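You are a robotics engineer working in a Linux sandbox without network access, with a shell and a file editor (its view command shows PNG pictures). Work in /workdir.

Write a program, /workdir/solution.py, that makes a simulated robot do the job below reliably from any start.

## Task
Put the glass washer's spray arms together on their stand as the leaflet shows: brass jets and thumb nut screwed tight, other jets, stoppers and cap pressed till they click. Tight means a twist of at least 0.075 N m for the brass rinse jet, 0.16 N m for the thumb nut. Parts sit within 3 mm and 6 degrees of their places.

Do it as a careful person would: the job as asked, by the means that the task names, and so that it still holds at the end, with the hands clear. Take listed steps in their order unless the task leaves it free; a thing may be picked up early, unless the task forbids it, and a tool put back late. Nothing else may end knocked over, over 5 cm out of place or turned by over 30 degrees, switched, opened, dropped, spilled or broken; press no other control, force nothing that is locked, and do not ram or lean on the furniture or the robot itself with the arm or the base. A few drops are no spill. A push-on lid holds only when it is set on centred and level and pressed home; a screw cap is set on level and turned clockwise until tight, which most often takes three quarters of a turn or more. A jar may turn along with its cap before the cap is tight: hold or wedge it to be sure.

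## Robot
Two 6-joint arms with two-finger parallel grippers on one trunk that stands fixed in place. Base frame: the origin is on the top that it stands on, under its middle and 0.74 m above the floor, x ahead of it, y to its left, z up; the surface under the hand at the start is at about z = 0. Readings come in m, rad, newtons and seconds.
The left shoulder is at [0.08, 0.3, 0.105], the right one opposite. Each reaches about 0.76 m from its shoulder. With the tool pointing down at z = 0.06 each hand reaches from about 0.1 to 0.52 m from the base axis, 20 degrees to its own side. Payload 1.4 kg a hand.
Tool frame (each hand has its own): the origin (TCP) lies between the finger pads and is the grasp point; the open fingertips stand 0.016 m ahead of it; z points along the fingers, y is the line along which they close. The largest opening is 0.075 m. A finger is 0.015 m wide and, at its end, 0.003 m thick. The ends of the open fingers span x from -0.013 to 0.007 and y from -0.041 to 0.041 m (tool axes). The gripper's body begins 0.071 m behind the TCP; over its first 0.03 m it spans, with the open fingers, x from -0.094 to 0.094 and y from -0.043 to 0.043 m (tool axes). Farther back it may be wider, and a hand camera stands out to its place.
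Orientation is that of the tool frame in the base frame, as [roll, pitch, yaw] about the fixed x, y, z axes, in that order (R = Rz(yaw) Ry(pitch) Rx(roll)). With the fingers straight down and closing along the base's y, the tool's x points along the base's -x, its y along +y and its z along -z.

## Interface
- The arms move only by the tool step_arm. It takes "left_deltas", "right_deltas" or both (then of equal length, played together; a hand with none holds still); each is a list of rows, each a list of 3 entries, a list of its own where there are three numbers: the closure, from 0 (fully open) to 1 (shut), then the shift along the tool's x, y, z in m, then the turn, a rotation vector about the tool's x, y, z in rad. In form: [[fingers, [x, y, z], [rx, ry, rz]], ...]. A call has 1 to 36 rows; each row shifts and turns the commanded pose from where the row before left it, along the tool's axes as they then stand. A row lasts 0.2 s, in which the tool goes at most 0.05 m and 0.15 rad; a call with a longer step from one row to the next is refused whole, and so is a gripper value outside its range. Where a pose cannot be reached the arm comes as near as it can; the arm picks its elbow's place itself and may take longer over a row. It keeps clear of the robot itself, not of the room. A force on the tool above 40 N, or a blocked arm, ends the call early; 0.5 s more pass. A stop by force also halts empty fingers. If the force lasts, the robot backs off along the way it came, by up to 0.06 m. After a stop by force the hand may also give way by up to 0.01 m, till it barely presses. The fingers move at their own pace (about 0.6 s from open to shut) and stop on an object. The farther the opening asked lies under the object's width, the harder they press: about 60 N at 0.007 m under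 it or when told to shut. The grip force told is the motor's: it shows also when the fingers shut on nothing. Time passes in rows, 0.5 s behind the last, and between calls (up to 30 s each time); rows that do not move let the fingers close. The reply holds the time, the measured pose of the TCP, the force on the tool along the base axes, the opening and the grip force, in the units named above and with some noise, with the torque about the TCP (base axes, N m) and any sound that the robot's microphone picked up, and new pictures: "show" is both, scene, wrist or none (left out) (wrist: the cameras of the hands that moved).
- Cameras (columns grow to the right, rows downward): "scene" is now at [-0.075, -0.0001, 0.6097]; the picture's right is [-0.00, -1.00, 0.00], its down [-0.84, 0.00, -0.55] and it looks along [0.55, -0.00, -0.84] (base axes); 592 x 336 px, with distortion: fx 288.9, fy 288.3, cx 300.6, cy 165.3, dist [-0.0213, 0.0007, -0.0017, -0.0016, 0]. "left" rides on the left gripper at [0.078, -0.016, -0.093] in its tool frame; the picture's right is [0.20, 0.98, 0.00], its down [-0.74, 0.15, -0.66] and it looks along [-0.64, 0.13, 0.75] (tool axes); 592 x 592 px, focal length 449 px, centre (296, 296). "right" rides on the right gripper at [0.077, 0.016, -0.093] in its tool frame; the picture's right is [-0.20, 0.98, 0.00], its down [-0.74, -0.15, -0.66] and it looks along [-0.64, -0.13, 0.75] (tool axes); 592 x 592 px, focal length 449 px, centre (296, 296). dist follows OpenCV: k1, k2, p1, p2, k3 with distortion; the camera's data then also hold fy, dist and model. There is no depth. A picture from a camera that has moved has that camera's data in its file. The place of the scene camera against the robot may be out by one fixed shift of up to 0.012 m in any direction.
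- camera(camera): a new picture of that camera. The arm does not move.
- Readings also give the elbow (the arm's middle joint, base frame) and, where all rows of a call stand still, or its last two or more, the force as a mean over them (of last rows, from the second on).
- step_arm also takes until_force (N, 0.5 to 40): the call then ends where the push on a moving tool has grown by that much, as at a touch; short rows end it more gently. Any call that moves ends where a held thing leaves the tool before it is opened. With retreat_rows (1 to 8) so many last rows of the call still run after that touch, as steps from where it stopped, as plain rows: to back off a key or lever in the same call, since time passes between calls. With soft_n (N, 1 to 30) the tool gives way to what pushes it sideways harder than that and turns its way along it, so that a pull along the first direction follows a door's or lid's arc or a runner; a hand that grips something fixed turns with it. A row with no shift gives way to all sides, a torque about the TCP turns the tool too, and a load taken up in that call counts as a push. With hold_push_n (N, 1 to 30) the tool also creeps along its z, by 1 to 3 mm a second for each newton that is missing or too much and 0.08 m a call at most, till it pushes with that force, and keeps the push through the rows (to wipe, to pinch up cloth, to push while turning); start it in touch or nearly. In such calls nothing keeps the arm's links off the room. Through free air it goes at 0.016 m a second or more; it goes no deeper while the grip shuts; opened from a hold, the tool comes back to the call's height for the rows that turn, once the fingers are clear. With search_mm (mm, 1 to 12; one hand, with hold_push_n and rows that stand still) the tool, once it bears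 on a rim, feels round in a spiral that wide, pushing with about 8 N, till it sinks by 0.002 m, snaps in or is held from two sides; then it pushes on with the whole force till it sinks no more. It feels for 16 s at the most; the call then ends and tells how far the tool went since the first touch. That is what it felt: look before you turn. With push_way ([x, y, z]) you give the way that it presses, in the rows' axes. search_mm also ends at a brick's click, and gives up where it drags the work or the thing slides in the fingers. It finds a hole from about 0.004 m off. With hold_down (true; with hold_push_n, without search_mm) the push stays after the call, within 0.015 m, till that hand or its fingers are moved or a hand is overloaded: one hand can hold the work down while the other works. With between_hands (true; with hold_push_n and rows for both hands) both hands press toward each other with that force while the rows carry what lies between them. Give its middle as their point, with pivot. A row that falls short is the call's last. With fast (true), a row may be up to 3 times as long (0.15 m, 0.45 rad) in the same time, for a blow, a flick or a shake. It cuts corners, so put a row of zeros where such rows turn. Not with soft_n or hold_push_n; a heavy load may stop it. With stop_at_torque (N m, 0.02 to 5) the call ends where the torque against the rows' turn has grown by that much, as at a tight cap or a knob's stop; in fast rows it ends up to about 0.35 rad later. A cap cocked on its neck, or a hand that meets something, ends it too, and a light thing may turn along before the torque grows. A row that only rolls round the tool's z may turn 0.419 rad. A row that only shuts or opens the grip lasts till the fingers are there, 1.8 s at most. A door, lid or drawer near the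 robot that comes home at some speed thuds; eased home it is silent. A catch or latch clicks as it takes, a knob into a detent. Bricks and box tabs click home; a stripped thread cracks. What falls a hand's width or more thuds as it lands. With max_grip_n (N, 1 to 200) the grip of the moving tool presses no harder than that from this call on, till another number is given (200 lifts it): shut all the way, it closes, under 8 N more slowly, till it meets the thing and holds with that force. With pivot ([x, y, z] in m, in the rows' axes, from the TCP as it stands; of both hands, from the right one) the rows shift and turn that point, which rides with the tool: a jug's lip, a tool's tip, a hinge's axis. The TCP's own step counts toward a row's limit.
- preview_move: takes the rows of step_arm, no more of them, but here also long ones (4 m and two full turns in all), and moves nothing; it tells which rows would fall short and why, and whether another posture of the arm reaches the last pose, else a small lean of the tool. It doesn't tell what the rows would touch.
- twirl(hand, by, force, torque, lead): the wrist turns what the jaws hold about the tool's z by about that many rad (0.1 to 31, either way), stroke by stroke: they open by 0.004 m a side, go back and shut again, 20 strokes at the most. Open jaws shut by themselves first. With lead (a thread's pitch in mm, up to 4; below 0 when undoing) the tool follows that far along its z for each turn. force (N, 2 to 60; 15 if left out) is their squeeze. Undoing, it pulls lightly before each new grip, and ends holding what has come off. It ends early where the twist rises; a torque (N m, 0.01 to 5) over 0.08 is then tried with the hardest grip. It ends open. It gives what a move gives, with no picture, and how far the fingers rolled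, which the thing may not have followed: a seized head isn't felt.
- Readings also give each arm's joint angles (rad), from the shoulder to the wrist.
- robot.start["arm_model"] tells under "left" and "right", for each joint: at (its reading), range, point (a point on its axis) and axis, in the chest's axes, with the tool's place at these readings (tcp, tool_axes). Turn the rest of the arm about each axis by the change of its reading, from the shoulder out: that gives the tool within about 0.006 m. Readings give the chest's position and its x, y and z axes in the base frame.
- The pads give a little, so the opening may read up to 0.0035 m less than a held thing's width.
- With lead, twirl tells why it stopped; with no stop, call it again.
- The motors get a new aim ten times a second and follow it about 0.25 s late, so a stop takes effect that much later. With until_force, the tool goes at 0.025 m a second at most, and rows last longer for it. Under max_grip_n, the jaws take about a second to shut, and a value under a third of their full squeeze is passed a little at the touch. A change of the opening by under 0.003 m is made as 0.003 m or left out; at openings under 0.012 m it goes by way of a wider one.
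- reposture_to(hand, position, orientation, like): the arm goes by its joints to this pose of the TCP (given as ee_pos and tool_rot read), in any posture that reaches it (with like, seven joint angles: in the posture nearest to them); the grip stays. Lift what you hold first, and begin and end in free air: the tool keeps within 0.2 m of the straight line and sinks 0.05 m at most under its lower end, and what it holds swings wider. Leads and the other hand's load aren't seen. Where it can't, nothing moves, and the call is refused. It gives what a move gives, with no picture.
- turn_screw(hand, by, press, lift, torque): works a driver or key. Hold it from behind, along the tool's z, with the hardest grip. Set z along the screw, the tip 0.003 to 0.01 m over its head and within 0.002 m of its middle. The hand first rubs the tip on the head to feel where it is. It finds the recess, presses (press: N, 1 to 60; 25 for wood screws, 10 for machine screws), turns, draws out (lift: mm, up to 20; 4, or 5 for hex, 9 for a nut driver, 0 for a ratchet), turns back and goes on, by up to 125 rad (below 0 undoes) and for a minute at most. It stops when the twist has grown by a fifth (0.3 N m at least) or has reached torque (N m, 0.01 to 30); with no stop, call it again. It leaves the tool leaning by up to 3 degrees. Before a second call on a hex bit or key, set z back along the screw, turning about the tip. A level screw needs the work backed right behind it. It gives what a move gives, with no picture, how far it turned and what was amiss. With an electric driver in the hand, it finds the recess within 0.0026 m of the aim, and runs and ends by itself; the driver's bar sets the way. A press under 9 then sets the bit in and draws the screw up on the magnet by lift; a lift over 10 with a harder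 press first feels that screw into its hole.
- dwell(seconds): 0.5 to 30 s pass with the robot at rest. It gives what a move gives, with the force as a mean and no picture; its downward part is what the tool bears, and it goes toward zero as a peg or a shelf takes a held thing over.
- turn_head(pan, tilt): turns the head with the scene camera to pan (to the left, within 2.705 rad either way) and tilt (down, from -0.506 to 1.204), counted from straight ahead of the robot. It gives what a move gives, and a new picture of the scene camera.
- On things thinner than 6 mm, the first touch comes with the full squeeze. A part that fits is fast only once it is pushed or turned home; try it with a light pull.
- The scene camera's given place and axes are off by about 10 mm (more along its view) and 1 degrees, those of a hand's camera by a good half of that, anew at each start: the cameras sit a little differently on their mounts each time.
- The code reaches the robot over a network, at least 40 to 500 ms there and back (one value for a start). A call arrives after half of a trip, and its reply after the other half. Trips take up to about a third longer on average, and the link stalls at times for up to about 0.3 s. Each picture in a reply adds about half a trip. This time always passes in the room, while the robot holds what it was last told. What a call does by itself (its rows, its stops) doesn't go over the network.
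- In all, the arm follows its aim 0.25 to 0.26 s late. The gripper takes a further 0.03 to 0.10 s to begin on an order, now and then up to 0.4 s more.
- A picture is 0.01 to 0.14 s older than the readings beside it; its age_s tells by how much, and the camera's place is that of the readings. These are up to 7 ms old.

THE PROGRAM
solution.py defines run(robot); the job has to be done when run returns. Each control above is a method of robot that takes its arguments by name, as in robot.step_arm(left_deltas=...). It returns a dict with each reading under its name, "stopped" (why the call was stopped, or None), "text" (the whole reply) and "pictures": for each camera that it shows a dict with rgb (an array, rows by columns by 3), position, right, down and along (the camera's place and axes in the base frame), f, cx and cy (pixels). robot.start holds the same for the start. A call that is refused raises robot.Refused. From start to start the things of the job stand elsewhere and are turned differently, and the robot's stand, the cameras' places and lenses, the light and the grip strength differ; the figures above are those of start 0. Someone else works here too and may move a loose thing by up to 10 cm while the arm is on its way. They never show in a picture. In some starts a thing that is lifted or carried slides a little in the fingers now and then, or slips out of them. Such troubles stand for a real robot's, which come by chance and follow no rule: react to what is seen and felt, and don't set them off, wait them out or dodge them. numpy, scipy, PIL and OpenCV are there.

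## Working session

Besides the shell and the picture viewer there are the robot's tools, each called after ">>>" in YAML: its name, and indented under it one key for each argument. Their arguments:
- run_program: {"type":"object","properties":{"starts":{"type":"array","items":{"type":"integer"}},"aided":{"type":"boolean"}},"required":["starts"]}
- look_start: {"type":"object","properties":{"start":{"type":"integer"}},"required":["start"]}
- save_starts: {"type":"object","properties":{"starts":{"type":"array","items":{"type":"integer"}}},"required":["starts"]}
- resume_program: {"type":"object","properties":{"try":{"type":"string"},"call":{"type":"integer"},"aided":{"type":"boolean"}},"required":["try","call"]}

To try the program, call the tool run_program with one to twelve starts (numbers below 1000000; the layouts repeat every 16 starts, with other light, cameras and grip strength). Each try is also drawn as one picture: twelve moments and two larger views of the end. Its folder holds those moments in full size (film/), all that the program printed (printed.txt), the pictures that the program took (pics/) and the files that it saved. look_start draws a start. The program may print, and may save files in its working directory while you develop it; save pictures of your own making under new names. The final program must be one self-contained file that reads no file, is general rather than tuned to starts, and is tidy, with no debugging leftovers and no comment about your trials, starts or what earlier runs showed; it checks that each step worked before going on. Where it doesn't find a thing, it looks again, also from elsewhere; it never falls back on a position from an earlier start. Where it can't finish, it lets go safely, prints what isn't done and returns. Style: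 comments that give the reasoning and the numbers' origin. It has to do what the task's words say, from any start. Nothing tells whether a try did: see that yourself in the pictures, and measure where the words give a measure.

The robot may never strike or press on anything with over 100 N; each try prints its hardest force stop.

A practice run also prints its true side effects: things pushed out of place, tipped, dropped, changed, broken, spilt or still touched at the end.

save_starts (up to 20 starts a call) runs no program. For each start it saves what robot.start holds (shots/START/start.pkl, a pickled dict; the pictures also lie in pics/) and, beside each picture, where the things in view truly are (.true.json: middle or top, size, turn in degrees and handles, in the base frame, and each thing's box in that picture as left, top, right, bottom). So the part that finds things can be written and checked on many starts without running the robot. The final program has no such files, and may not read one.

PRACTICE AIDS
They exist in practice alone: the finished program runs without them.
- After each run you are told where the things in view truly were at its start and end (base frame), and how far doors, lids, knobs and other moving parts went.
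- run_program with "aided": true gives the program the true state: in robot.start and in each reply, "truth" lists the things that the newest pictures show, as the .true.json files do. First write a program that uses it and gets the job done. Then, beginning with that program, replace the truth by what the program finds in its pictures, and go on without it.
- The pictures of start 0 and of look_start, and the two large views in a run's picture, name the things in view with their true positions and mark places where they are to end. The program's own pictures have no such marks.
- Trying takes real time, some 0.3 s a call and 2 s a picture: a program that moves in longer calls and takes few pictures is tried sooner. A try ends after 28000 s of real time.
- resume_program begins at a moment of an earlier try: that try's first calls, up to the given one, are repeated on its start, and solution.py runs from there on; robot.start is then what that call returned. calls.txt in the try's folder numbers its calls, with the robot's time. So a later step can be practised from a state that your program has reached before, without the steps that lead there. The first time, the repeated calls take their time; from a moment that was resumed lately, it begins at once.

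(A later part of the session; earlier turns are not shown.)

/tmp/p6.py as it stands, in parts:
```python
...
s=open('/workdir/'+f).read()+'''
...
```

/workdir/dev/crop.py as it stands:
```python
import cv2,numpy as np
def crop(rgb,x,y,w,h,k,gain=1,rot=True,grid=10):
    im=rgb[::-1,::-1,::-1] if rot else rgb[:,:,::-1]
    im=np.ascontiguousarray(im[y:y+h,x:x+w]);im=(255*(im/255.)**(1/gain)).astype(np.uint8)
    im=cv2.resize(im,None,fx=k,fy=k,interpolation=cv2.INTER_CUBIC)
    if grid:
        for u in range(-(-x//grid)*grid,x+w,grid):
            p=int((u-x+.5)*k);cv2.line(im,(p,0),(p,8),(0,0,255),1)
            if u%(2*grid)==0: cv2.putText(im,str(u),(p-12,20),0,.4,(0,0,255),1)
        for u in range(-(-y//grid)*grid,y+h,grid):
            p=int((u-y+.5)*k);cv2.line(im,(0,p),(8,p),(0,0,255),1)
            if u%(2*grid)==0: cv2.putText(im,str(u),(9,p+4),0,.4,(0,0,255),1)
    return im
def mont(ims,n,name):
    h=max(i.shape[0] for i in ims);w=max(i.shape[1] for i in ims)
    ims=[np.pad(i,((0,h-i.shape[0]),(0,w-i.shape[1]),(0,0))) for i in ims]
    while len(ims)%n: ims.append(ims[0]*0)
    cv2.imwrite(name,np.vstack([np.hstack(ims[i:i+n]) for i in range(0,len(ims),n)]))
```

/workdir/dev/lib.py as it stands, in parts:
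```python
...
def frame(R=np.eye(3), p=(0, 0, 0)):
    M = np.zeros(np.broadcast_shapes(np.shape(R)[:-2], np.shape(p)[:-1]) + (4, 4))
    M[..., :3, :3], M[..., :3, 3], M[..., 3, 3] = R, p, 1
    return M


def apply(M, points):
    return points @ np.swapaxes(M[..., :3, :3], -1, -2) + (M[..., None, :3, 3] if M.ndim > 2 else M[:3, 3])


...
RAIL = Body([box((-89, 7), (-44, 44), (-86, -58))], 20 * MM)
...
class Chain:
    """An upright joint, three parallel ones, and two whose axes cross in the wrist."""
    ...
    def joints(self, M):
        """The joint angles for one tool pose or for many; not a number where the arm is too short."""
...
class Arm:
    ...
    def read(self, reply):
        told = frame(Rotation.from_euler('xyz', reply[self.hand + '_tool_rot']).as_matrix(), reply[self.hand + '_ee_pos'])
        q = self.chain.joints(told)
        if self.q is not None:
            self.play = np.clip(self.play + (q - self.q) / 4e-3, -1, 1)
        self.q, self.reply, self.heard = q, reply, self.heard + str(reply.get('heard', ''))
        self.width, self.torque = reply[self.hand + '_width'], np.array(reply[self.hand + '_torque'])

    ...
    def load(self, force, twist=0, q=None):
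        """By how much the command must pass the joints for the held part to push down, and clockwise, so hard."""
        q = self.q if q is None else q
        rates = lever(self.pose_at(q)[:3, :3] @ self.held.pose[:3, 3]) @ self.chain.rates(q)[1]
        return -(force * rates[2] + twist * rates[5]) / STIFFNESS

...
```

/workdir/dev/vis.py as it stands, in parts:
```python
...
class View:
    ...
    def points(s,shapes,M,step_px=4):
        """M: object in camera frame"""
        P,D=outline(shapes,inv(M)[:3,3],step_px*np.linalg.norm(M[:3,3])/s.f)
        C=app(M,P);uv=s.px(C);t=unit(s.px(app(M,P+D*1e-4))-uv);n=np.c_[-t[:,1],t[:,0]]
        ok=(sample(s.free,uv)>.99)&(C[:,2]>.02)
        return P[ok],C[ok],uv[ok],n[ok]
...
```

```bash
cd /workdir && cat dev/tail.py dev/exp.py dev/h1.py dev/e2.py dev/d3.py dev/e4.py dev/fake.py build.sh dev/ed.py dev/m.py; ls runs; nproc; free -g
```

```text
# ---- development only
import pickle,io,time,os,sys,traceback
np.set_printoptions(suppress=True,linewidth=200,precision=2)
G=globals();KEEP=True
class Pk(pickle.Pickler):
    def persistent_id(s,o):
        if isinstance(o,Rec): return 'robot'
        if isinstance(o,(type,Body)):
            for n,x in G.items():
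                if x is o and (isinstance(o,Body) or o.__module__==Body.__module__): return n
class Un(pickle.Unpickler):
    def persistent_load(s,n): return REC if n=='robot' else G[n]
class Rec:
    def __init__(s,robot): s.robot,s.start,s.Refused,s.n,s.log,s.t=robot,robot.start,robot.Refused,0,[],0
    def __getattr__(s,n):
        def f(**k):
            r=getattr(s.robot,n)(**k);s.n+=1;s.t=r.get('time',s.t);s.log.append((n,k,r))
            if r.get('stopped'): say('STOPPED',n,r['stopped'])
            for key in r:
                if 'heard' in key or 'out of reach' in key: say('  >>',key,r[key])
            return r
        return f
def say(*a): print('[%d %.0fs c%.0f]'%(REC.n,REC.t,time.process_time()),*a,file=LOG,flush=True)
def save(job,name):
    with open('ck_%d_%s.pkl'%(REC.n,name.replace(' ','_')),'wb') as f: Pk(f).dump((job,REC.n,REC.start))
def load(path):
    job,REC.n,REC.start=Un(open(path,'rb')).load();return job
def overlay(v,things,k=1,gap=5):
    im=cv2.resize((255*(v.rgb[:,:,::-1]/255.)**.75).astype(np.uint8),None,fx=k,fy=k,interpolation=cv2.INTER_CUBIC)
    for t,col,oth in things:
        for p in v.draw(*v.edges(t.kind,t.pose,gap,oth),t.pose)[1]: cv2.circle(im,tuple((((p+.5)*k-.5)*8).astype(int)),7,col,-1,cv2.LINE_AA,3)
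    return np.ascontiguousarray(im[::-1,::-1])
def nm(t): return getattr(t.kind,'name',None) or [n for n,x in G.items() if x is t.kind][0]
def desc(t): return '%s(%d,%d,%d t%d s%.2f)'%(nm(t),*t.middle*1000,np.degrees(np.arccos(np.clip(t.pose[2,2],-1,1))),t.score)
SC=np.array([1000]*3+[57.3]*3)
_look=Hands.look
def look(self,arm,*a,**k):
    p0=arm.pose_at(arm.angles);a0=arm.angles;before=set(self.world.things);v=_look(self,arm,*a,**k);w=self.world
    o='look %s d=%s'%(arm.hand[0],(offset(arm.pose_at(a0),p0)*SC).round(1))+' '+' '.join('%s:%.2f/%.2f'%(nm(t)[:5],f.score,f.all_round) for t,f in v.fits.items() if f.score and t.kind.radius>.05)
    if arm.held: h=arm.held;o+=' HELD %.2f p%s ax%s'%(h.score,(h.pose[:3,3]*1000).round(1),(h.pose[:3,2]).round(3))
    o+=''.join(' +'+desc(t) for t in w.things if t not in before)+''.join(' -'+desc(t) for t in before if t not in w.slots)
    say(o);free=v.free;v.free=np.ones_like(free)
    L=[(t,(0,255,0) if isinstance(t.kind,Part) else (0,0,255),w.in_front(v,t.middle,t.kind.radius,t)+arm.fingers()) for t in v.fits if t in w.slots]
    if arm.held: L.append((Thing(arm.held.kind,arm.pose@arm.held.pose),(0,255,255),arm.fingers()))
    im=overlay(v,L,1.5);v.free=free;cv2.putText(im,str(REC.n),(5,25),0,.9,(0,255,255),2);cv2.imwrite('v%03d.jpg'%REC.n,im);return v
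Hands.look=look
_follow=Arm.follow;MOVES=[]
def follow(self,path,pace=.015,free=True,**k):
    q=self.timed(path,pace,k.get('fast',False));b=self.bias;r=_follow(self,path,pace,free,**k)
    if free and not r: MOVES.append((REC.n,self.hand,q,self.angles,b))
    return r
Arm.follow=follow
real_run=run
def run(robot):
    global REC,LOG
    REC=Rec(robot);LOG=open('log.txt','w')
    try: experiment(REC)
    except Exception: traceback.print_exc(file=LOG);traceback.print_exc(limit=-2)
    finally:
        say('end');pickle.dump(MOVES,open('moves.pkl','wb'));pickle.dump((REC.start,[(n,k,{a:({c:{x:y for x,y in p.items() if x!='rgb' or KEEP} for c,p in b.items()} if a=='pictures' else b) for a,b in r.items()}) for n,k,r in REC.log]),open('log.pkl','wb'))
def experiment(robot):
    jobs=[];init=Job.__init__
    def grab(self,r): init(self,r);jobs.append(self)
    Job.__init__=grab
    real_run(robot);job=jobs[0];w=job.world
    if norm(np.array(robot.start['left_ee_pos'])-[0.3977, 0.2948, 0.111])<.0006 and CAP in job.done:
      for kind in BRASS_JET,NUT:
        thing=[t for t in w.built if t.kind is kind][0];seat=Seat(kind,'screw',thing,(0,0,0),8,8)
        arm,start,sweep=job.planner.strokes(thing,seat)
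        job.travel(arm,raised(start,.022),kind.width+ROOM);job.look(arm);arm.move(raised(start,.013),start,pace=.01);arm.settle(apply(start,PAD),PAD,.0015,.0015)
        arm.grip(0);arm.held=Thing(kind,inv(arm.pose)@seat.pose);p0=arm.pose;arm.heard=''
        for T in np.arange(.2,1.6,.1):
            arm.play_rows(arm.rows_through([arm.q+arm.bias+arm.load(0,T)]*4));d=offset(arm.pose,p0)*SC
            say('strip %.1f'%T,arm.torque,arm.width,d.round(1),arm.heard)
            if d[5]<-20 or arm.heard: break
        arm.let_go(ROOM);job.back_off(arm);job.look(arm);say(desc(w.stand),turn_of(w.stand.pose[:3,:3])*57.3)
import sys,pickle,os;os.makedirs('/workdir/tmp/fk',exist_ok=True);os.chdir('/workdir/tmp/fk')
exec(compile(open('/workdir/dev/lib.py').read()+open('/workdir/dev/tail.py').read(),'lib','exec'))
class St: 
    start=None;Refused=Exception
REC=Rec(St);LOG=sys.stdout
def replay(job,L,f):
    for i,(n,kw,r) in enumerate(L):
        if n=='step_arm':
            for a in job.arms:
                if a.hand+'_deltas' in kw: a.read(r)
        elif n=='camera':
            a=[a for a in job.arms if a.hand==kw['camera']][0];p=r['pictures'][a.hand];a.q=a.chain.joints(camera_pose(p)@inv(a.told_mount));f(i,a,p)
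# replays a run's log through perception
from d3 import *
import os
def desc(t): return '%s(%d,%d,%d t%d s%.2f)'%(t.kind.name,*t.middle*1000,tilt(t),t.score)
def replay(f,n_cal=6,verbose=os.environ.get('V')):
    s,L=pickle.load(open(f+'/log.pkl','rb'));st=int(f.split('start')[1])%16
    arms={h:Arm(Fake(s),h) for h in('right','left')};w=World(list(arms.values()));k=0;out=[]
    for i,(n,kw,r) in enumerate(L):
        if n=='turn_head': pic=r['pictures']['scene'];w.locate_furniture(pic)
        elif n=='step_arm':
            for h in arms:
                if h+'_deltas' in kw: arms[h].read(r)
        elif n=='camera':
            h=kw['camera'];a=arms[h];p=r['pictures'][h];a.q=a.chain.joints(camera_pose(p)@inv(a.told_mount));t0=time.time();b=set(w.things)
            v=w.take_in(a,p);k+=1;t1=time.time()
            if k==n_cal: w.glance(pic);report(st,w)
            elif k>n_cal: w.search(v,v.eye,1);out.append(overlay(v,[x for x in v.fits if x in w.slots],.8,flip=True))
            if verbose and k>=n_cal: print(i+1,h[0],'%.1f %.1f'%(t1-t0,time.time()-t1),''.join(' +'+desc(t) for t in w.things if t not in b)+''.join(' -'+desc(t) for t in b if t not in w.slots))
    print('cpu %.0f'%time.process_time(),end=' ');report(st,w);mont(out[:16],4,f'tmp/s{st}.png')
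if __name__=='__main__':
    for f in sys.argv[1:]: replay(f)
from d1 import *
def tilt(t): return np.degrees(np.arccos(np.clip(t.pose[2,2],-1,1)))
def report(st,w):
    T=[(NAME[k[1]],np.array(k[2]),t) for k,t in TR.items() if k[0]==st and k[1] in NAME]
    sh0,sh=[(b.pose[:3,3]-[k[2] for k in TR if k[0]==st and k[1]==n][0])*[1,1,0] for b,n in zip(w.boards,('arm board','jet board'))]
    o=[];left=w.loose();sc=[]
    for k,c,t in T:
        m=[x for x in left if x.kind is k and norm(x.middle-(sh if c[1]<0 else sh0)-c)<.014]
        if not m: o.append('MISS %s(%d,%d t%d)'%(k.name,*c[:2]*1000,t['tilt']));continue
        left.remove(m[0]);sc.append(m[0].score)
        if abs(tilt(m[0])-t['tilt'])>7: o.append('TILT %s(%d,%d) %d/%d s%.2f'%(k.name,*c[:2]*1000,tilt(m[0]),t['tilt'],m[0].score))
    o+=['EXTRA %s(%d,%d t%d) s%.2f'%(x.kind.name,*(x.middle-sh)[:2]*1000,tilt(x),x.score) for x in left]
    print(st,'min %.2f med %.2f'%(min(sc),np.median(sc)),'; '.join(o))
if __name__=='__main__':
  for f in sys.argv[1:]:
    st,arms,w,pics=begin(f);out=[];t=time.time()
    R=[p for p in pics if p[1]=='right'];Lf=[p for p in pics if p[1]=='left']
    for i,h,r in R[4::-1]+R[5:]+Lf[2::-1]+Lf[3:]:
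        a=arms[h];a.read(r);v=w.take_in(a,r['pictures'][h]);w.search(v)
        out.append(overlay(v,[x for x in v.fits if x in w.slots],.8,flip=True))
    print('%.1fs/pic'%((time.time()-t)/len(pics)),end=' ');report(st,w);sys.stdout.flush()
    mont(out[:12],4,f'tmp/s{st}.png')
from e2 import *
def world_of(f,n_cal=6):
    s,L=pickle.load(open(f+'/log.pkl','rb'))
    arms={h:Arm(Fake(s),h) for h in('right','left')};w=World(list(arms.values()));k=0
    for i,(n,kw,r) in enumerate(L):
        if n=='turn_head': pic=r['pictures']['scene'];w.locate_furniture(pic)
        elif n=='step_arm':
            for h in arms:
                if h+'_deltas' in kw: arms[h].read(r)
        elif n=='camera':
            h=kw['camera'];a=arms[h];p=r['pictures'][h];a.q=a.chain.joints(camera_pose(p)@inv(a.told_mount));w.take_in(a,p);k+=1
            if k==n_cal: w.glance(pic);return w
def show(P,seat,things=None):
    t0=time.time();things=things or P.world.loose(seat.kind)
    try: thing,arm,after,goal=P.choose(things,seat)
    except Exception as e: print(seat.kind.name,'FAIL',e);return
    c=P.taking(arm,thing)+after;g,s=np.unravel_index(c.argmin(),c.shape);le,gr,G=holds(seat.kind)
    pc,ri=P.putting(arm,goal,goal.pose@G[g])
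    print(desc(thing),arm.hand,goal.how,'lean %d grip %.1f spin %d cost %.2f after %.2f rise %d'%(le[g]/DEG,gr[g]/MM,s*15,c.min(),after[g,s],ri[pc.argmin()]*1000),'%.1fs'%(time.time()-t0))
if __name__=='__main__':
    w=world_of(sys.argv[1]);P=Planner(w);S=w.stand
    def do(seat):
        show(P,seat);return w.attach(Thing(seat.kind,seat.pose),seat.host,spread(.3,.3))
    sp=lambda k,z,how='slip',R=np.eye(3): do(Seat(k,how,S,(0,0,z),148-z,R))
    sp(RING,26.4);wa=sp(WASH_ARM,35.3)
    for x,k in zip(WASH_NIPPLES,(BLUE_JET,BLUE_JET,ORANGE_JET)):
        for e in 1,-1: do(Seat(k,'press',wa,(e*x,0,17.9),9))
    for e in 1,-1: do(Seat(STOPPER,'press',wa,(e*END_HOLE,0,8.6),9))
    sp(SLEEVE,61);sp(RING,84);ra=sp(RINSE_ARM,93.5,R=rot(np.pi/2*UP))
    for x in RINSE_NIPPLES:
        for e in 1,-1: do(Seat(BRASS_JET,'screw',ra,(e*x,0,16.8),8))
    sp(RING,113);sp(NUT,122.5,'screw');sp(CAP,139,'press')
# kinematic stand-in for the robot, to catch plain errors before a real run
import sys,os,pickle;os.makedirs('/workdir/tmp/fk',exist_ok=True);os.chdir('/workdir/tmp/fk');src=open('/workdir/solution.py').read();exec(compile(src,'solution.py','exec'))
class R:
    class Refused(Exception): pass
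    def __init__(s,st):
        s.start=pickle.load(open(f'/workdir/shots/{st}/start.pkl','rb'));s.r=dict(s.start);s.r.pop('pictures')
    def step_arm(s,**k):
        for h in('left','right'):
            for c,p,w in k.get(h+'_deltas',[]):
                assert norm(p)<=.05 and norm(w)<=.15,(p,w)
                M=frame(Rotation.from_euler('xyz',s.r[h+'_tool_rot']).as_matrix(),s.r[h+'_ee_pos'])@frame(rot(w),p)
                s.r[h+'_ee_pos']=M[:3,3];s.r[h+'_tool_rot']=Rotation.from_matrix(M[:3,:3]).as_euler('xyz');s.r[h+'_width']=.075*(1-c);s.r['time']+=.2
        s.r['time']+=.5;return dict(s.r)
    def camera(s,camera): return {'pictures':s.start['pictures']}
    def turn_head(s,**k): return {'pictures':s.start['pictures']}
run(R(int(sys.argv[1])));print(open('log.txt').read()[-2500:])
#!/bin/sh
# ./build.sh: lib.py only; ./build.sh dev: solution.py = sections + dev/tail.py + dev/exp.py; ./build.sh final: sections only
cd /workdir; cat src/*.py > dev/lib.py
[ "$1" = final ] && cp dev/lib.py solution.py
[ "$1" = dev ] && cat dev/lib.py dev/tail.py dev/exp.py > solution.py
python3 -m py_compile dev/lib.py solution.py
def sub(f,a,b):
    f='/workdir/'+f;s=open(f).read();assert s.count(a)==1,(f,s.count(a),a);open(f,'w').write(s.replace(a,b))
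def between(f,a,b,new):
    """replaces from a (inclusive) up to b (exclusive; None = end of file)"""
    f='/workdir/'+f;s=open(f).read();assert s.count(a)==1,(f,s.count(a),a);i=s.index(a);j=len(s) if b is None else s.index(b,i+1);open(f,'w').write(s[:i]+new+s[j:])
import sys,cv2,numpy as np
# m.py out cols scale files...
out,cols,k=sys.argv[1],int(sys.argv[2]),float(sys.argv[3]);ims=[cv2.resize(cv2.imread(f),None,fx=k,fy=k,interpolation=cv2.INTER_AREA) for f in sys.argv[4:]]
h,w=max(i.shape[0] for i in ims),max(i.shape[1] for i in ims);M=np.zeros((h*-(-len(ims)//cols),w*cols,3),np.uint8)
for i,im in enumerate(ims): M[i//cols*h:i//cols*h+im.shape[0],i%cols*w:i%cols*w+im.shape[1]]=im
cv2.imwrite(out,M)
002_start1
003_start0
004_start0
005_start0
006_start0
007_start0
008_start0
008_start1
009_start0
009_start1
009_start10
009_start11
009_start2
009_start3
009_start4
009_start5
009_start6
009_start7
009_start8
009_start9
010_start14
010_start15
010_start2
010_start3
010_start4
010_start5
010_start8
010_start9
011_start0
011_start3
011_start6
011_start8
012_start0
012_start8
013_start0
013_start1
013_start2
014_start0
015_start0
016_start0
017_start0
018_start0
018_start1
019_start0
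020_start0
021_start0
022_start0
023_start0
024_start0
025_start0
026_start0
027_start0
027_start3
027_start4
027_start8
2
               total        used        free      shared  buff/cache   available
Mem:               3           0           3           0           0           3
Swap:              0           0           0
```

```bash
cd /workdir && cat dev/d1.py dev/util.py && python3 -c "
import pickle
T=pickle.load(open('tmp/truth.pkl','rb'))
import collections
for st in range(16):
    o=[]
    for k,t in T.items():
        if k[0]==st and t['tilt']>3: o.append('%s(%d,%d,%d) t%d'%(k[1],*[1000*x for x in k[2]],t['tilt']))
    print(st,len([k for k in T if k[0]==st]),'; '.join(o))
"
```

```text
# replays survey logs; gathers colour and score statistics with the truth's labels
from util import *
NAME={'wash jet':BLUE_JET,'drive jet':ORANGE_JET,'spindle cap':CAP,'end stopper':STOPPER,'brass rinse jet':BRASS_JET,'bearing ring':RING,'spacer sleeve':SLEEVE,'thumb nut':NUT,'wash arm':WASH_ARM,'rinse arm':RINSE_ARM}
def begin(f):
    s,L=pickle.load(open(f,'rb'));st=int(f.split('start')[1].split('/')[0])
    arms={h:Arm(Fake(s),h) for h in('left','right')};w=World(list(arms.values()));w.locate_furniture(s['pictures']['scene'])
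    w.tub.pose[:2,3]=w.boards[0].pose[:2,3]+[-.035,.28]
    pics=[(i,h,l[2]) for i,l in enumerate(L) for h in (l[2].get('pictures') or {}) if h!='scene' and h+'_ee_pos' in l[2]]
    return st,arms,w,pics
if __name__=='__main__':
  for f in sys.argv[1:]:
    st,arms,w,pics=begin(f);out=[]
    for i,h,r in pics:
        a=arms[h];a.read(r);t=time.time();p0=a.camera;v=w.take_in(a,r['pictures'][h]);t1=time.time();S=w.seeds(v)
        print(st,i,h,'%.2f %.2f'%(t1-t,time.time()-t1),offset(a.camera,p0)*([1000]*3+[57]*3),['%.2f/%d'%(f.score,f.count) for f in v.fits.values()],len(S))
        if len(out)<12:
            im=overlay(v,list(v.fits),.8)
            for p in v.project(S): cv2.circle(im,tuple((p*.8).astype(int)),5,(0,255,0),2)
            out.append(im[::-1,::-1])
    print([xyyaw(t.pose) for t in w.things])
    mont(out,4,'tmp/m1.png')
import sys,pickle,time,glob;sys.path.insert(0,'/workdir/dev')
from lib import *
from crop import mont,crop
np.set_printoptions(suppress=True,linewidth=200,precision=2)
TR=pickle.load(open('/workdir/tmp/truth.pkl','rb'))
class Fake:
    def __init__(s,start): s.start=start
def overlay(v,things,k=1,gain=.7,flip=False,gap=5,box=None):
    im=cv2.resize((255*(v.rgb[:,:,::-1]/255.)**gain).astype(np.uint8),None,fx=k,fy=k,interpolation=cv2.INTER_CUBIC)
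    for t in things:
        for p in v.draw(*v.edges(t.kind,t.pose,gap,()),t.pose)[1]: cv2.circle(im,tuple((((p+.5)*k-.5)*8).astype(int)),7,(0,255,0) if isinstance(t.kind,Part) else (0,0,255),-1,cv2.LINE_AA,3)
    if box is not None: im=im[int(box[1]*k):int(box[3]*k),int(box[0]*k):int(box[2]*k)]
    return np.ascontiguousarray(im[::-1,::-1] if flip else im)
def xyyaw(M): return '(%d,%d,%d)'%(M[0,3]*1000,M[1,3]*1000,np.degrees(np.arctan2(M[1,0],M[0,0])))Traceback (most recent call last):
  File "<string>", line 8, in <module>
    if k[0]==st and t['tilt']>3: o.append('%s(%d,%d,%d) t%d'%(k[1],*[1000*x for x in k[2]],t['tilt']))
                    ~^^^^^^^^
KeyError: 'tilt'
```

```bash
cd /workdir && ls runs/027_start3 | head -30; grep -v -E "arrived|miss |down |width|at grasp" runs/027_start3/log.txt | cut -c1-210 | tail -60
```

```text
calls.txt
ck_106_blue_jet.pkl
ck_141_blue_jet.pkl
ck_157_orange_jet.pkl
ck_171_orange_jet.pkl
ck_188_stopper.pkl
ck_41_ring.pkl
ck_59_wash_arm.pkl
ck_74_blue_jet.pkl
ck_92_blue_jet.pkl
film
film.png
log.pkl
log.txt
moves.pkl
pics
printed.txt
solution.py
v005.jpg
v007.jpg
v009.jpg
v012.jpg
v014.jpg
v016.jpg
v020.jpg
v021.jpg
v023.jpg
v029.jpg
v035.jpg
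v041.jpg
[215 655s c196] look r d=[-0.1  0.1 -0.   0.   0.   0. ]  -stopper(136,-317,10 t0 s0.00)
[215 655s c196] SETBACK no stopper lies there
[216 655s c200] look r d=[-0.  0. -0.  0.  0.  0.] 
[218 668s c208] plan stopper(136,-317,10 t0 s0.00) right rest
[220 681s c212] look r d=[ 0.1  0.   0.   0.  -0.  -0. ]  -stopper(136,-317,10 t0 s0.00)
[220 681s c212] SETBACK no stopper lies there
[221 681s c215] look r d=[ 0.1  0.   0.   0.  -0.  -0. ] 
[223 694s c225] plan stopper(136,-317,10 t0 s0.00) right rest
[225 708s c229] look r d=[ 0.1 -0.  -0.2  0.  -0.  -0. ]  +stopper(139,-322,11 t89 s0.50) -stopper(136,-317,10 t0 s0.00)
[225 708s c229] SETBACK the stopper lies otherwise
[226 708s c230] look r d=[ 0.  -0.  -0.1  0.  -0.  -0. ] 
[228 724s c239] look r d=[0.3 0.2 0.3 0.1 0.  0.2] JET_B:0.59/0.51 +thumb nut(162,-415,15 t0 s0.57) -thumb nut(167,-286,16 t86 s0.51) -ring(165,-420,12 t0 s0.00)
[230 730s c245] look r d=[-0.4  0.6 -0.2 -0.  -0.3 -0.2] JET_B:0.52/0.41 wash :0.61/0.37 STAND:0.54/0.11
[230 730s c246] SETBACK no hold on a stopper will do
[231 730s c250] look r d=[-0.1  0.1  0.  -0.  -0.1  0. ] JET_B:0.54/0.47 wash :0.61/0.39 STAND:0.55/0.21
[233 750s c258] look r d=[-0.1 -0.3  0.   0.1  0.1  0. ] JET_B:0.57/0.50
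[235 756s c260] look r d=[-0.2 -0.2 -0.1  0.1  0.1  0.1] JET_B:0.62/0.59
[235 756s c261] SETBACK no hold on a stopper will do
[236 756s c263] look r d=[-0.  -0.1 -0.   0.  -0.   0. ] JET_B:0.61/0.57
[238 768s c269] look r d=[-0.3  0.  -0.1  0.   0.1 -0.1] JET_B:0.56/0.49
[240 774s c273] look r d=[ 0.3  1.   0.2  0.  -0.2 -0. ] JET_B:0.52/0.43 wash :0.62/0.31 STAND:0.53/0.11
[240 774s c274] SETBACK no hold on a stopper will do
[241 774s c278] look r d=[-0.2  0.1  0.   0.  -0.1  0. ] JET_B:0.55/0.49 wash :0.61/0.37 STAND:0.53/0.14
[243 792s c285] look r d=[-0.4 -0.6  0.   0.   0.1 -0. ] JET_B:0.57/0.49
[245 796s c288] look r d=[-0.4 -0.1  0.2  0.1  0.1  0.1] JET_B:0.61/0.57
[245 796s c288] SETBACK no hold on a stopper will do
[246 796s c290] look r d=[ 0. -0.  0.  0. -0.  0.] JET_B:0.60/0.56
[248 808s c295] look r d=[ 0.1 -0.  -0.3  0.   0.  -0.1] JET_B:0.58/0.50
[250 813s c300] look r d=[ 0.2  0.4  0.   0.  -0.2 -0.1] JET_B:0.53/0.44 wash :0.62/0.33 STAND:0.54/0.10
[250 813s c301] SETBACK no hold on a stopper will do
[251 813s c304] look r d=[-0.1  0.1  0.   0.  -0.1  0. ] JET_B:0.55/0.47 wash :0.61/0.37 STAND:0.53/0.15
[253 830s c310] look r d=[-0.3  0.2 -0.1  0.1  0.2  0.1] JET_B:0.57/0.50
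[255 835s c312] look r d=[-0.1 -0.4  0.2  0.   0.   0. ] JET_B:0.62/0.60
[255 835s c312] SETBACK no hold on a stopper will do
[256 835s c314] look r d=[-0.  0.  0.  0. -0.  0.] JET_B:0.61/0.59
[258 847s c321] look r d=[-0.1 -0.3 -0.2  0.   0.  -0.1] JET_B:0.57/0.50
[260 852s c324] look r d=[ 0.3  0.6  0.4  0.  -0.2 -0. ] JET_B:0.54/0.45 wash :0.62/0.31 STAND:0.53/0.13
[260 852s c324] SETBACK no hold on a stopper will do
[261 852s c327] look r d=[-0.1  0.   0.1  0.  -0.   0. ] JET_B:0.56/0.50 wash :0.62/0.35 STAND:0.52/0.14
[263 866s c334] look r d=[-0.3 -0.  -0.3  0.1  0.1  0. ] JET_B:0.56/0.49
[265 872s c336] look r d=[-0.3 -0.4 -0.1  0.   0.1  0.1] JET_B:0.61/0.59
[265 872s c336] SETBACK no hold on a stopper will do
[266 872s c338] look r d=[-0.  -0.1 -0.   0.  -0.   0. ] JET_B:0.62/0.59
[268 883s c344] look r d=[ 0.1  0.1 -0.1  0.   0.  -0.1] JET_B:0.58/0.49
[270 889s c349] look r d=[ 0.3  0.5  0.4  0.  -0.2 -0.1] JET_B:0.54/0.45 wash :0.59/0.27 STAND:0.53/0.08
[270 889s c349] SETBACK no hold on a stopper will do
[271 889s c352] look r d=[-0.1  0.1  0.   0.  -0.  -0. ] JET_B:0.54/0.47 wash :0.60/0.33 STAND:0.52/0.11
[273 905s c359] look r d=[-0.3 -0.4 -0.2  0.   0.1  0. ] JET_B:0.57/0.51
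[275 910s c361] look r d=[-0.2  0.1  0.1  0.1  0.1  0.1] JET_B:0.61/0.58
[275 910s c361] SETBACK no hold on a stopper will do
[276 910s c363] look r d=[-0.1 -0.   0.   0.  -0.   0. ] JET_B:0.61/0.57
[278 921s c369] look r d=[ 0.2  0.  -0.2  0.   0.  -0. ] JET_B:0.58/0.51
[280 926s c372] look r d=[ 0.3  0.3  0.1  0.  -0.2 -0. ] JET_B:0.54/0.45 wash :0.62/0.31 STAND:0.53/0.13
[280 926s c372] SETBACK no hold on a stopper will do
[281 926s c376] look r d=[-0.1  0.  -0.1  0.  -0.   0. ] JET_B:0.54/0.47 wash :0.62/0.33 STAND:0.53/0.12
[283 942s c384] look r d=[-0.1 -0.3 -0.   0.   0.1 -0.1] JET_B:0.57/0.51
[285 948s c387] look r d=[-0.1  0.3 -0.1  0.1  0.1  0.1] JET_B:0.61/0.57
[285 948s c387] SETBACK no hold on a stopper will do
[286 948s c389] look r d=[-0. -0. -0.  0. -0.  0.] JET_B:0.60/0.55
[287 957s c389] end
```

```bash
cd /workdir && python3 -c "
import pickle
T=pickle.load(open('tmp/truth.pkl','rb'))
for st in range(16):
    o=[]
    for k,t in T.items():
        if k[0]==st and t.get('tilt',0)>3 and k[1]!='leaflet': o.append('%s(%d,%d,%d) t%d'%(k[1][-9:],*[1000*x for x in k[2]],t['tilt']))
    print(st,len([k for k in T if k[0]==st]),'; '.join(o))
"; ls shots | tr '\n' ' '; ls shots/12; python3 -c "
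import json,glob
for f in glob.glob('/workdir/shots/1[23]/**/*scene*.true.json',recursive=True):
    d=json.load(open(f)); print(f, str(d)[:300])"
```

```text
0 23 thumb nut(170,-374,13) t25
1 24 rinse jet(510,-493,9) t90
2 28 thumb nut(295,-536,13) t24; ring ring(357,125,11) t26
3 29 wash jet(526,-465,9) t90; d stopper(155,-325,11) t90; wash jet(532,-467,9) t90; wash jet(585,-490,9) t88
4 28 wash jet(318,-569,9) t180; wash jet(502,-481,9) t180; rinse jet(513,-298,9) t90; drive jet(496,-381,9) t90; thumb nut(175,-291,13) t23
5 28 rinse arm(261,164,24) t11; wash jet(130,-478,9) t90; thumb nut(479,-324,14) t26
6 24 wash jet(330,-564,9) t180; d stopper(128,-340,11) t180; drive jet(436,-544,9) t90
7 24 
8 28 er sleeve(406,344,16) t28; d stopper(128,-568,11) t180; thumb nut(486,-570,12) t18
9 28 wash jet(490,-310,9) t90; er sleeve(450,104,13) t90
10 23 thumb nut(170,-463,13) t24
11 23 rinse jet(186,-554,9) t90
12 0 
13 0 
14 28 d stopper(125,-484,11) t180; rinse jet(412,-545,9) t90
15 29 er sleeve(334,393,16) t29
0 1 10 11 12 13 14 15 2 3 4 5 6 7 8 9 pics
start.pkl
/workdir/shots/13/pics/000_scene.true.json {'time_s': 0.0, 'things': [{'name': 'spray arm stand', 'centre': [0.325, -0.105, 0.074], 'size': [0.29, 0.27, 0.148], 'yaw': -90.0, 'tilt': 0, 'foot_top_z': [0.0, 0.148], 'box': [275, 125, 369, 209]}, {'name': 'bearing ring', 'centre': [0.439, 0.278, 0.013], 'size': [0.032, 0.032, 0.009], 'yaw': -17
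/workdir/shots/12/pics/000_scene.true.json {'time_s': 0.0, 'things': [{'name': 'spray arm stand', 'centre': [0.333, -0.152, 0.074], 'size': [0.29, 0.27, 0.148], 'yaw': -90.0, 'tilt': 0, 'foot_top_z': [0.0, 0.148], 'box': [282, 117, 380, 204]}, {'name': 'bearing ring', 'centre': [0.326, 0.24, 0.013], 'size': [0.032, 0.032, 0.009], 'yaw': 44.0
```

```bash
cd /workdir && awk -F'[][ ]' '$2>=107 && $2<=141' runs/027_start3/log.txt | cut -c1-220; sed -n '126,130p' runs/027_start3/calls.txt | cut -c1-300
```

```text
[107 312s c70] arrived [ 0.2  0.1  0.4  0.   0.2 -0. ]
[108 312s c72] look r d=[ 1.9  1.3  0.8  0.5 -0.1 -0. ] JET_B:0.65/0.46 +blue jet(514,-469,8 t90 s0.46) -blue jet(512,-465,8 t0 s0.00)
[108 312s c72] SETBACK the blue jet lies otherwise
[109 312s c75] look r d=[ 0.2 -0.1  0.   0.1 -0.   0. ] JET_B:0.64/0.46 +brass jet(311,-495,17 t0 s0.37) -brass jet(308,-496,16 t0 s0.00)
[109 312s c78] plan blue jet(514,-469,8 t90 s0.46) right press
[110 327s c79] arrived [-0.8 -2.8 -1.8 -0.2 -0.   0.2]
[111 327s c79] look r d=[ 3.2  1.3  1.7  0.3 -0.4  0.3] 
[113 332s c79] at grasp blue jet(514,-469,8 t90 s0.78) [-0.7 -0.2  1.4  0.1 -0.  -0. ]
[114 333s c79] width 0.0166 51.2
[115 342s c80] arrived [-0.7  2.  -1.   1.4 -0.1 -0. ] cost 3.86 rise 0
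[116 342s c81] look r d=[ 0.2  3.  -1.2 -0.   0.2  0.5] STAND:0.64/0.45 wash :0.66/0.56 HELD 0.76 p[-5.5 -0.  17.4] ax[ 0.76 -0.   -0.65]
[120 349s c81] look r d=[ 0.3 -0.3 -0.1 -0.   0.  -0.1] STAND:0.58/0.40 wash :0.67/0.54 HELD 0.83 p[-5.3  0.  17.2] ax[ 0.76 -0.   -0.65]
[120 349s c81] miss [ 0.49 -1.07] 2.3
[124 355s c82] look r d=[-0.1 -0.  -0.1 -0.   0.  -0. ] STAND:0.59/0.40 wash :0.71/0.62 HELD 0.83 p[-5.3  0.  17.2] ax[ 0.76 -0.   -0.65]
[124 355s c82] miss [ 0.53 -0.05] 3.4
[125 359s c82] down [ 0.3  1.4  6.  -0.1 -0.9  0.6]
[126 361s c82] pressed 22 0.7 
[127 364s c82] pressed 30 0.8 
[128 366s c82] STOPPED step_arm stopped in row 9 (right hand): the arm was blocked (hand on something outside); the commanded pose is now the measured one
[129 367s c82] pressed 36 0.2 
[129 367s c82] SETBACK the blue jet does not click
[130 371s c83] arrived [-0.1  1.3  0.2 -0.1 -0.6  0.5] cost 5.47 rise 0
[131 371s c84] look r d=[-0.1 -0.6  0.3  0.  -0.  -0. ] STAND:0.51/0.39 wash :0.68/0.54 HELD 0.79 p[-5.4  0.  17.2] ax[ 0.77 -0.   -0.64]
[134 376s c84] look r d=[-0.1  0.  -0.  -0.1  0.   0. ] STAND:0.59/0.40 wash :0.63/0.52 HELD 0.79 p[-5.4  0.  17.1] ax[ 0.77 -0.   -0.64]
[134 376s c85] miss [ 0.78 -0.87] 4.9
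[136 379s c85] look r d=[-0.1 -0.  -0.  -0.1  0.   0. ] STAND:0.59/0.43 wash :0.64/0.54 HELD 0.82 p[-5.4  0.1 17.1] ax[ 0.77 -0.   -0.64]
[136 379s c85] miss [ 0.47 -0.08] 3.9
[137 382s c85] down [-0.9  0.7  0.2  0.3 -0.6 -0. ]
[138 385s c85]   >> heard snap
[138 385s c85] pressed 22 -1.0 snap
[141 388s c86] look r d=[ 0.   0.   0.1 -0.   0.  -0. ] STAND:0.61/0.47 wash :0.68/0.57
[141 388s c86] placed z 56.2 0.82
[141 388s c88] plan orange jet(248,-525,16 t0 s0.48) right press
126 361.3 s step_arm
127 364.1 s step_arm
128 366.4 s step_arm
129 367.4 s reposture_to
130 370.6 s step_arm
```

```bash
cd /workdir && cat > dev/k1.py <<'E'
exec(open('/workdir/dev/h1.py').read())
for run,n in ('027_start4',21),('027_start0',511),('027_start0',225):
    s,L=pickle.load(open(f'/workdir/runs/{run}/log.pkl','rb'))
    for i in range(n-2,n+1):
        name,kw,r=L[i]
        if name!='step_arm': continue
        h='left' if 'left_deltas' in kw else 'right';c=Chain(s,h)
        M=frame(Rotation.from_euler('xyz',r[h+'_tool_rot']).as_matrix(),r[h+'_ee_pos'])
        print(run,i+1,h,len(kw[h+'_deltas']),c.joints(M),'rail %.1f'%(1000*norm(apply(M,RAIL.middle)[:2]-c.points[0,:2])),apply(M,RAIL.middle)*1000,[(k,v) for k,v in r.items() if 'reach' in k])
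    del L
E
python3 dev/k1.py; awk -F'[][ ]' '$2>=17 && $2<=30' runs/027_start4/log.txt | cut -c1-220;  awk -F'[][ ]' '$2>=507 && $2<=520 || $2>=220 && $2<=232' runs/027_start0/log.txt | cut -c1-220; grep -l probe dev/*.py
```

```text
027_start4 21 left 13 [ 1.34 -0.09  2.49  1.1   1.91 -0.7 ] rail 149.9 [125.6  165.17  76.18] [('left hand out of reach, approached as far as the arm can', "row 9 (row 9: the arm would meet the robot's body; short by 0.007 m and 0.017 rad)")]
027_start0 511 right 11 [-1.43 -0.3   2.54  0.99  1.17  0.32] rail 158.9 [ 119.42 -447.16   92.87] [('right hand out of reach, approached as far as the arm can', "row 6 (row 6: the arm would meet the robot's body; short by 0.01 m and 0.017 rad)")]
027_start0 225 left 29 [-1.05  0.06  1.29  1.26  1.57  0.  ] rail 344.0 [230.57 598.89 335.44] []
[18 58s c27] plan ring(167,242,12 t0 s0.00) left slip
[19 81s c28] arrived [-1.6  1.1 -0.7  0.1  0.3  0.2]
[20 81s c32] look l d=[ 3.8  0.   2.8 -0.1 -0.6  0.8] ARM_B:0.63/0.51 rinse:0.72/0.52
[21 88s c33]   >> left hand out of reach, approached as far as the arm can row 9 (row 9: the arm would meet the robot's body; short by 0.007 m and 0.017 rad)
[22 89s c33] SETBACK left hand out of reach, approached as far as the arm can
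[24 91s c39] look l d=[-0.7 -1.2 -0.3  0.1  0.1 -0.1] ARM_B:0.61/0.55 rinse:0.71/0.53 +ring(166,241,15 t0 s0.68) +thumb nut(168,209,24 t88 s0.50)
[24 91s c42] plan ring(166,241,15 t0 s0.68) right slip
[26 117s c43] arrived [ 1.2  1.1 -0.1  0.3  0.  -0.3]
[27 117s c49] look r d=[ 7.1 -3.7 -7.1 -0.5  0.  -0.2] ARM_B:0.36/0.32 wash :0.19/0.05 rinse:0.54/0.29 -thumb nut(168,209,24 t88 s0.50)
[28 127s c50] arrived [ 0.2  2.1 -1.7  0.5 -0.   0.1]
[29 127s c52] look r d=[ 0.7 -0.1 -2.1 -0.5 -0.7  0.9] ARM_B:0.69/0.37 wash :0.25/0.02 rinse:0.39/0.06
[220 579s c127] down [ 1.3  1.  28.   0.1  0.   0.5]
[221 581s c127] down [-1.4 -0.9  0.7 -0.2 -0.1 -0.1]
[224 586s c128] look l d=[ 0.3  0.  -0.  -0.  -0.   0.1] wash :0.75/0.29 JET_B:0.53/0.43 STAND:0.58/0.54
[224 586s c128] placed z 85.5 0.66
[224 586s c128] higher 0.2 0.65
[224 586s c130] plan rinse arm(264,220,19 t3 s0.35) right slip
[225 596s c131] SETBACK a pose is out of reach
[226 596s c134] look r d=[0.2 0.2 0.5 0.  0.  0. ] 
[226 596s c137] plan rinse arm(264,220,19 t3 s0.35) left slip
[227 608s c138] arrived [ 0.7  0.6  1.7 -0.5 -0.3  0.2]
[228 608s c139] look l d=[-1.1  0.6 -0.9  0.1 -0.3 -0.4] rinse:0.51/0.44 ARM_B:0.66/0.62
[230 615s c140] at grasp rinse arm(262,221,21 t0 s0.35) [-0.1 -0.6 -0.4  0.   0.5 -0.2]
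[231 616s c140] width 0.0323 59.6
[232 621s c141] arrived [-2.2 -1.4 -4.1  0.6  1.   0.1] cost 0.47 rise 0
[507 1417s c233] arrived [ 0.2  0.4 -0.4 -0.3  0.5 -0.9]
[508 1417s c234] look r d=[-1.2 -1.3 -0.2 -0.1  0.2  0. ] JET_B:0.63/0.57 +thumb nut(154,-373,18 t17 s0.59) -thumb nut(155,-373,16 t26 s0.55)
[509 1425s c235] arrived [ 0.4 -0.3 -1.4 -0.4  0.2 -0.2]
[510 1425s c241] look r d=[ 0.5 -0.1  0.4 -0.  -0.  -0.1] JET_B:0.68/0.42 +thumb nut(157,-372,12 t21 s0.50) -thumb nut(154,-373,18 t17 s0.59)
[511 1433s c241]   >> right hand out of reach, approached as far as the arm can row 6 (row 6: the arm would meet the robot's body; short by 0.01 m and 0.017 rad)
[512 1434s c241] SETBACK right hand out of reach, approached as far as the arm can
[514 1436s c246] look r d=[0.1 0.3 0.1 0.  0.  0.1] JET_B:0.54/0.23 +thumb nut(154,-376,10 t26 s0.49)
[516 1450s c254] look r d=[ 0.6  0.  -0.3 -0.  -0.  -0.1] JET_B:0.43/0.39 +thumb nut(156,-373,11 t25 s0.54) -thumb nut(153,-376,10 t26 s0.49)
[518 1456s c256] look r d=[ 0.4 -0.3 -0.3 -0.1 -0.   0. ] JET_B:0.43/0.36
[518 1456s c257] SETBACK no hold on a thumb nut will do
[519 1456s c259] look r d=[ 0.1 -0.  -0.  -0.   0.   0. ] JET_B:0.44/0.37
[519 1456s c263] plan thumb nut(157,-373,12 t26 s0.54) right screw
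[520 1470s c264] arrived [ 1.3 -1.  -2.4 -0.5 -0.3  0.6]
dev/h5.py
```

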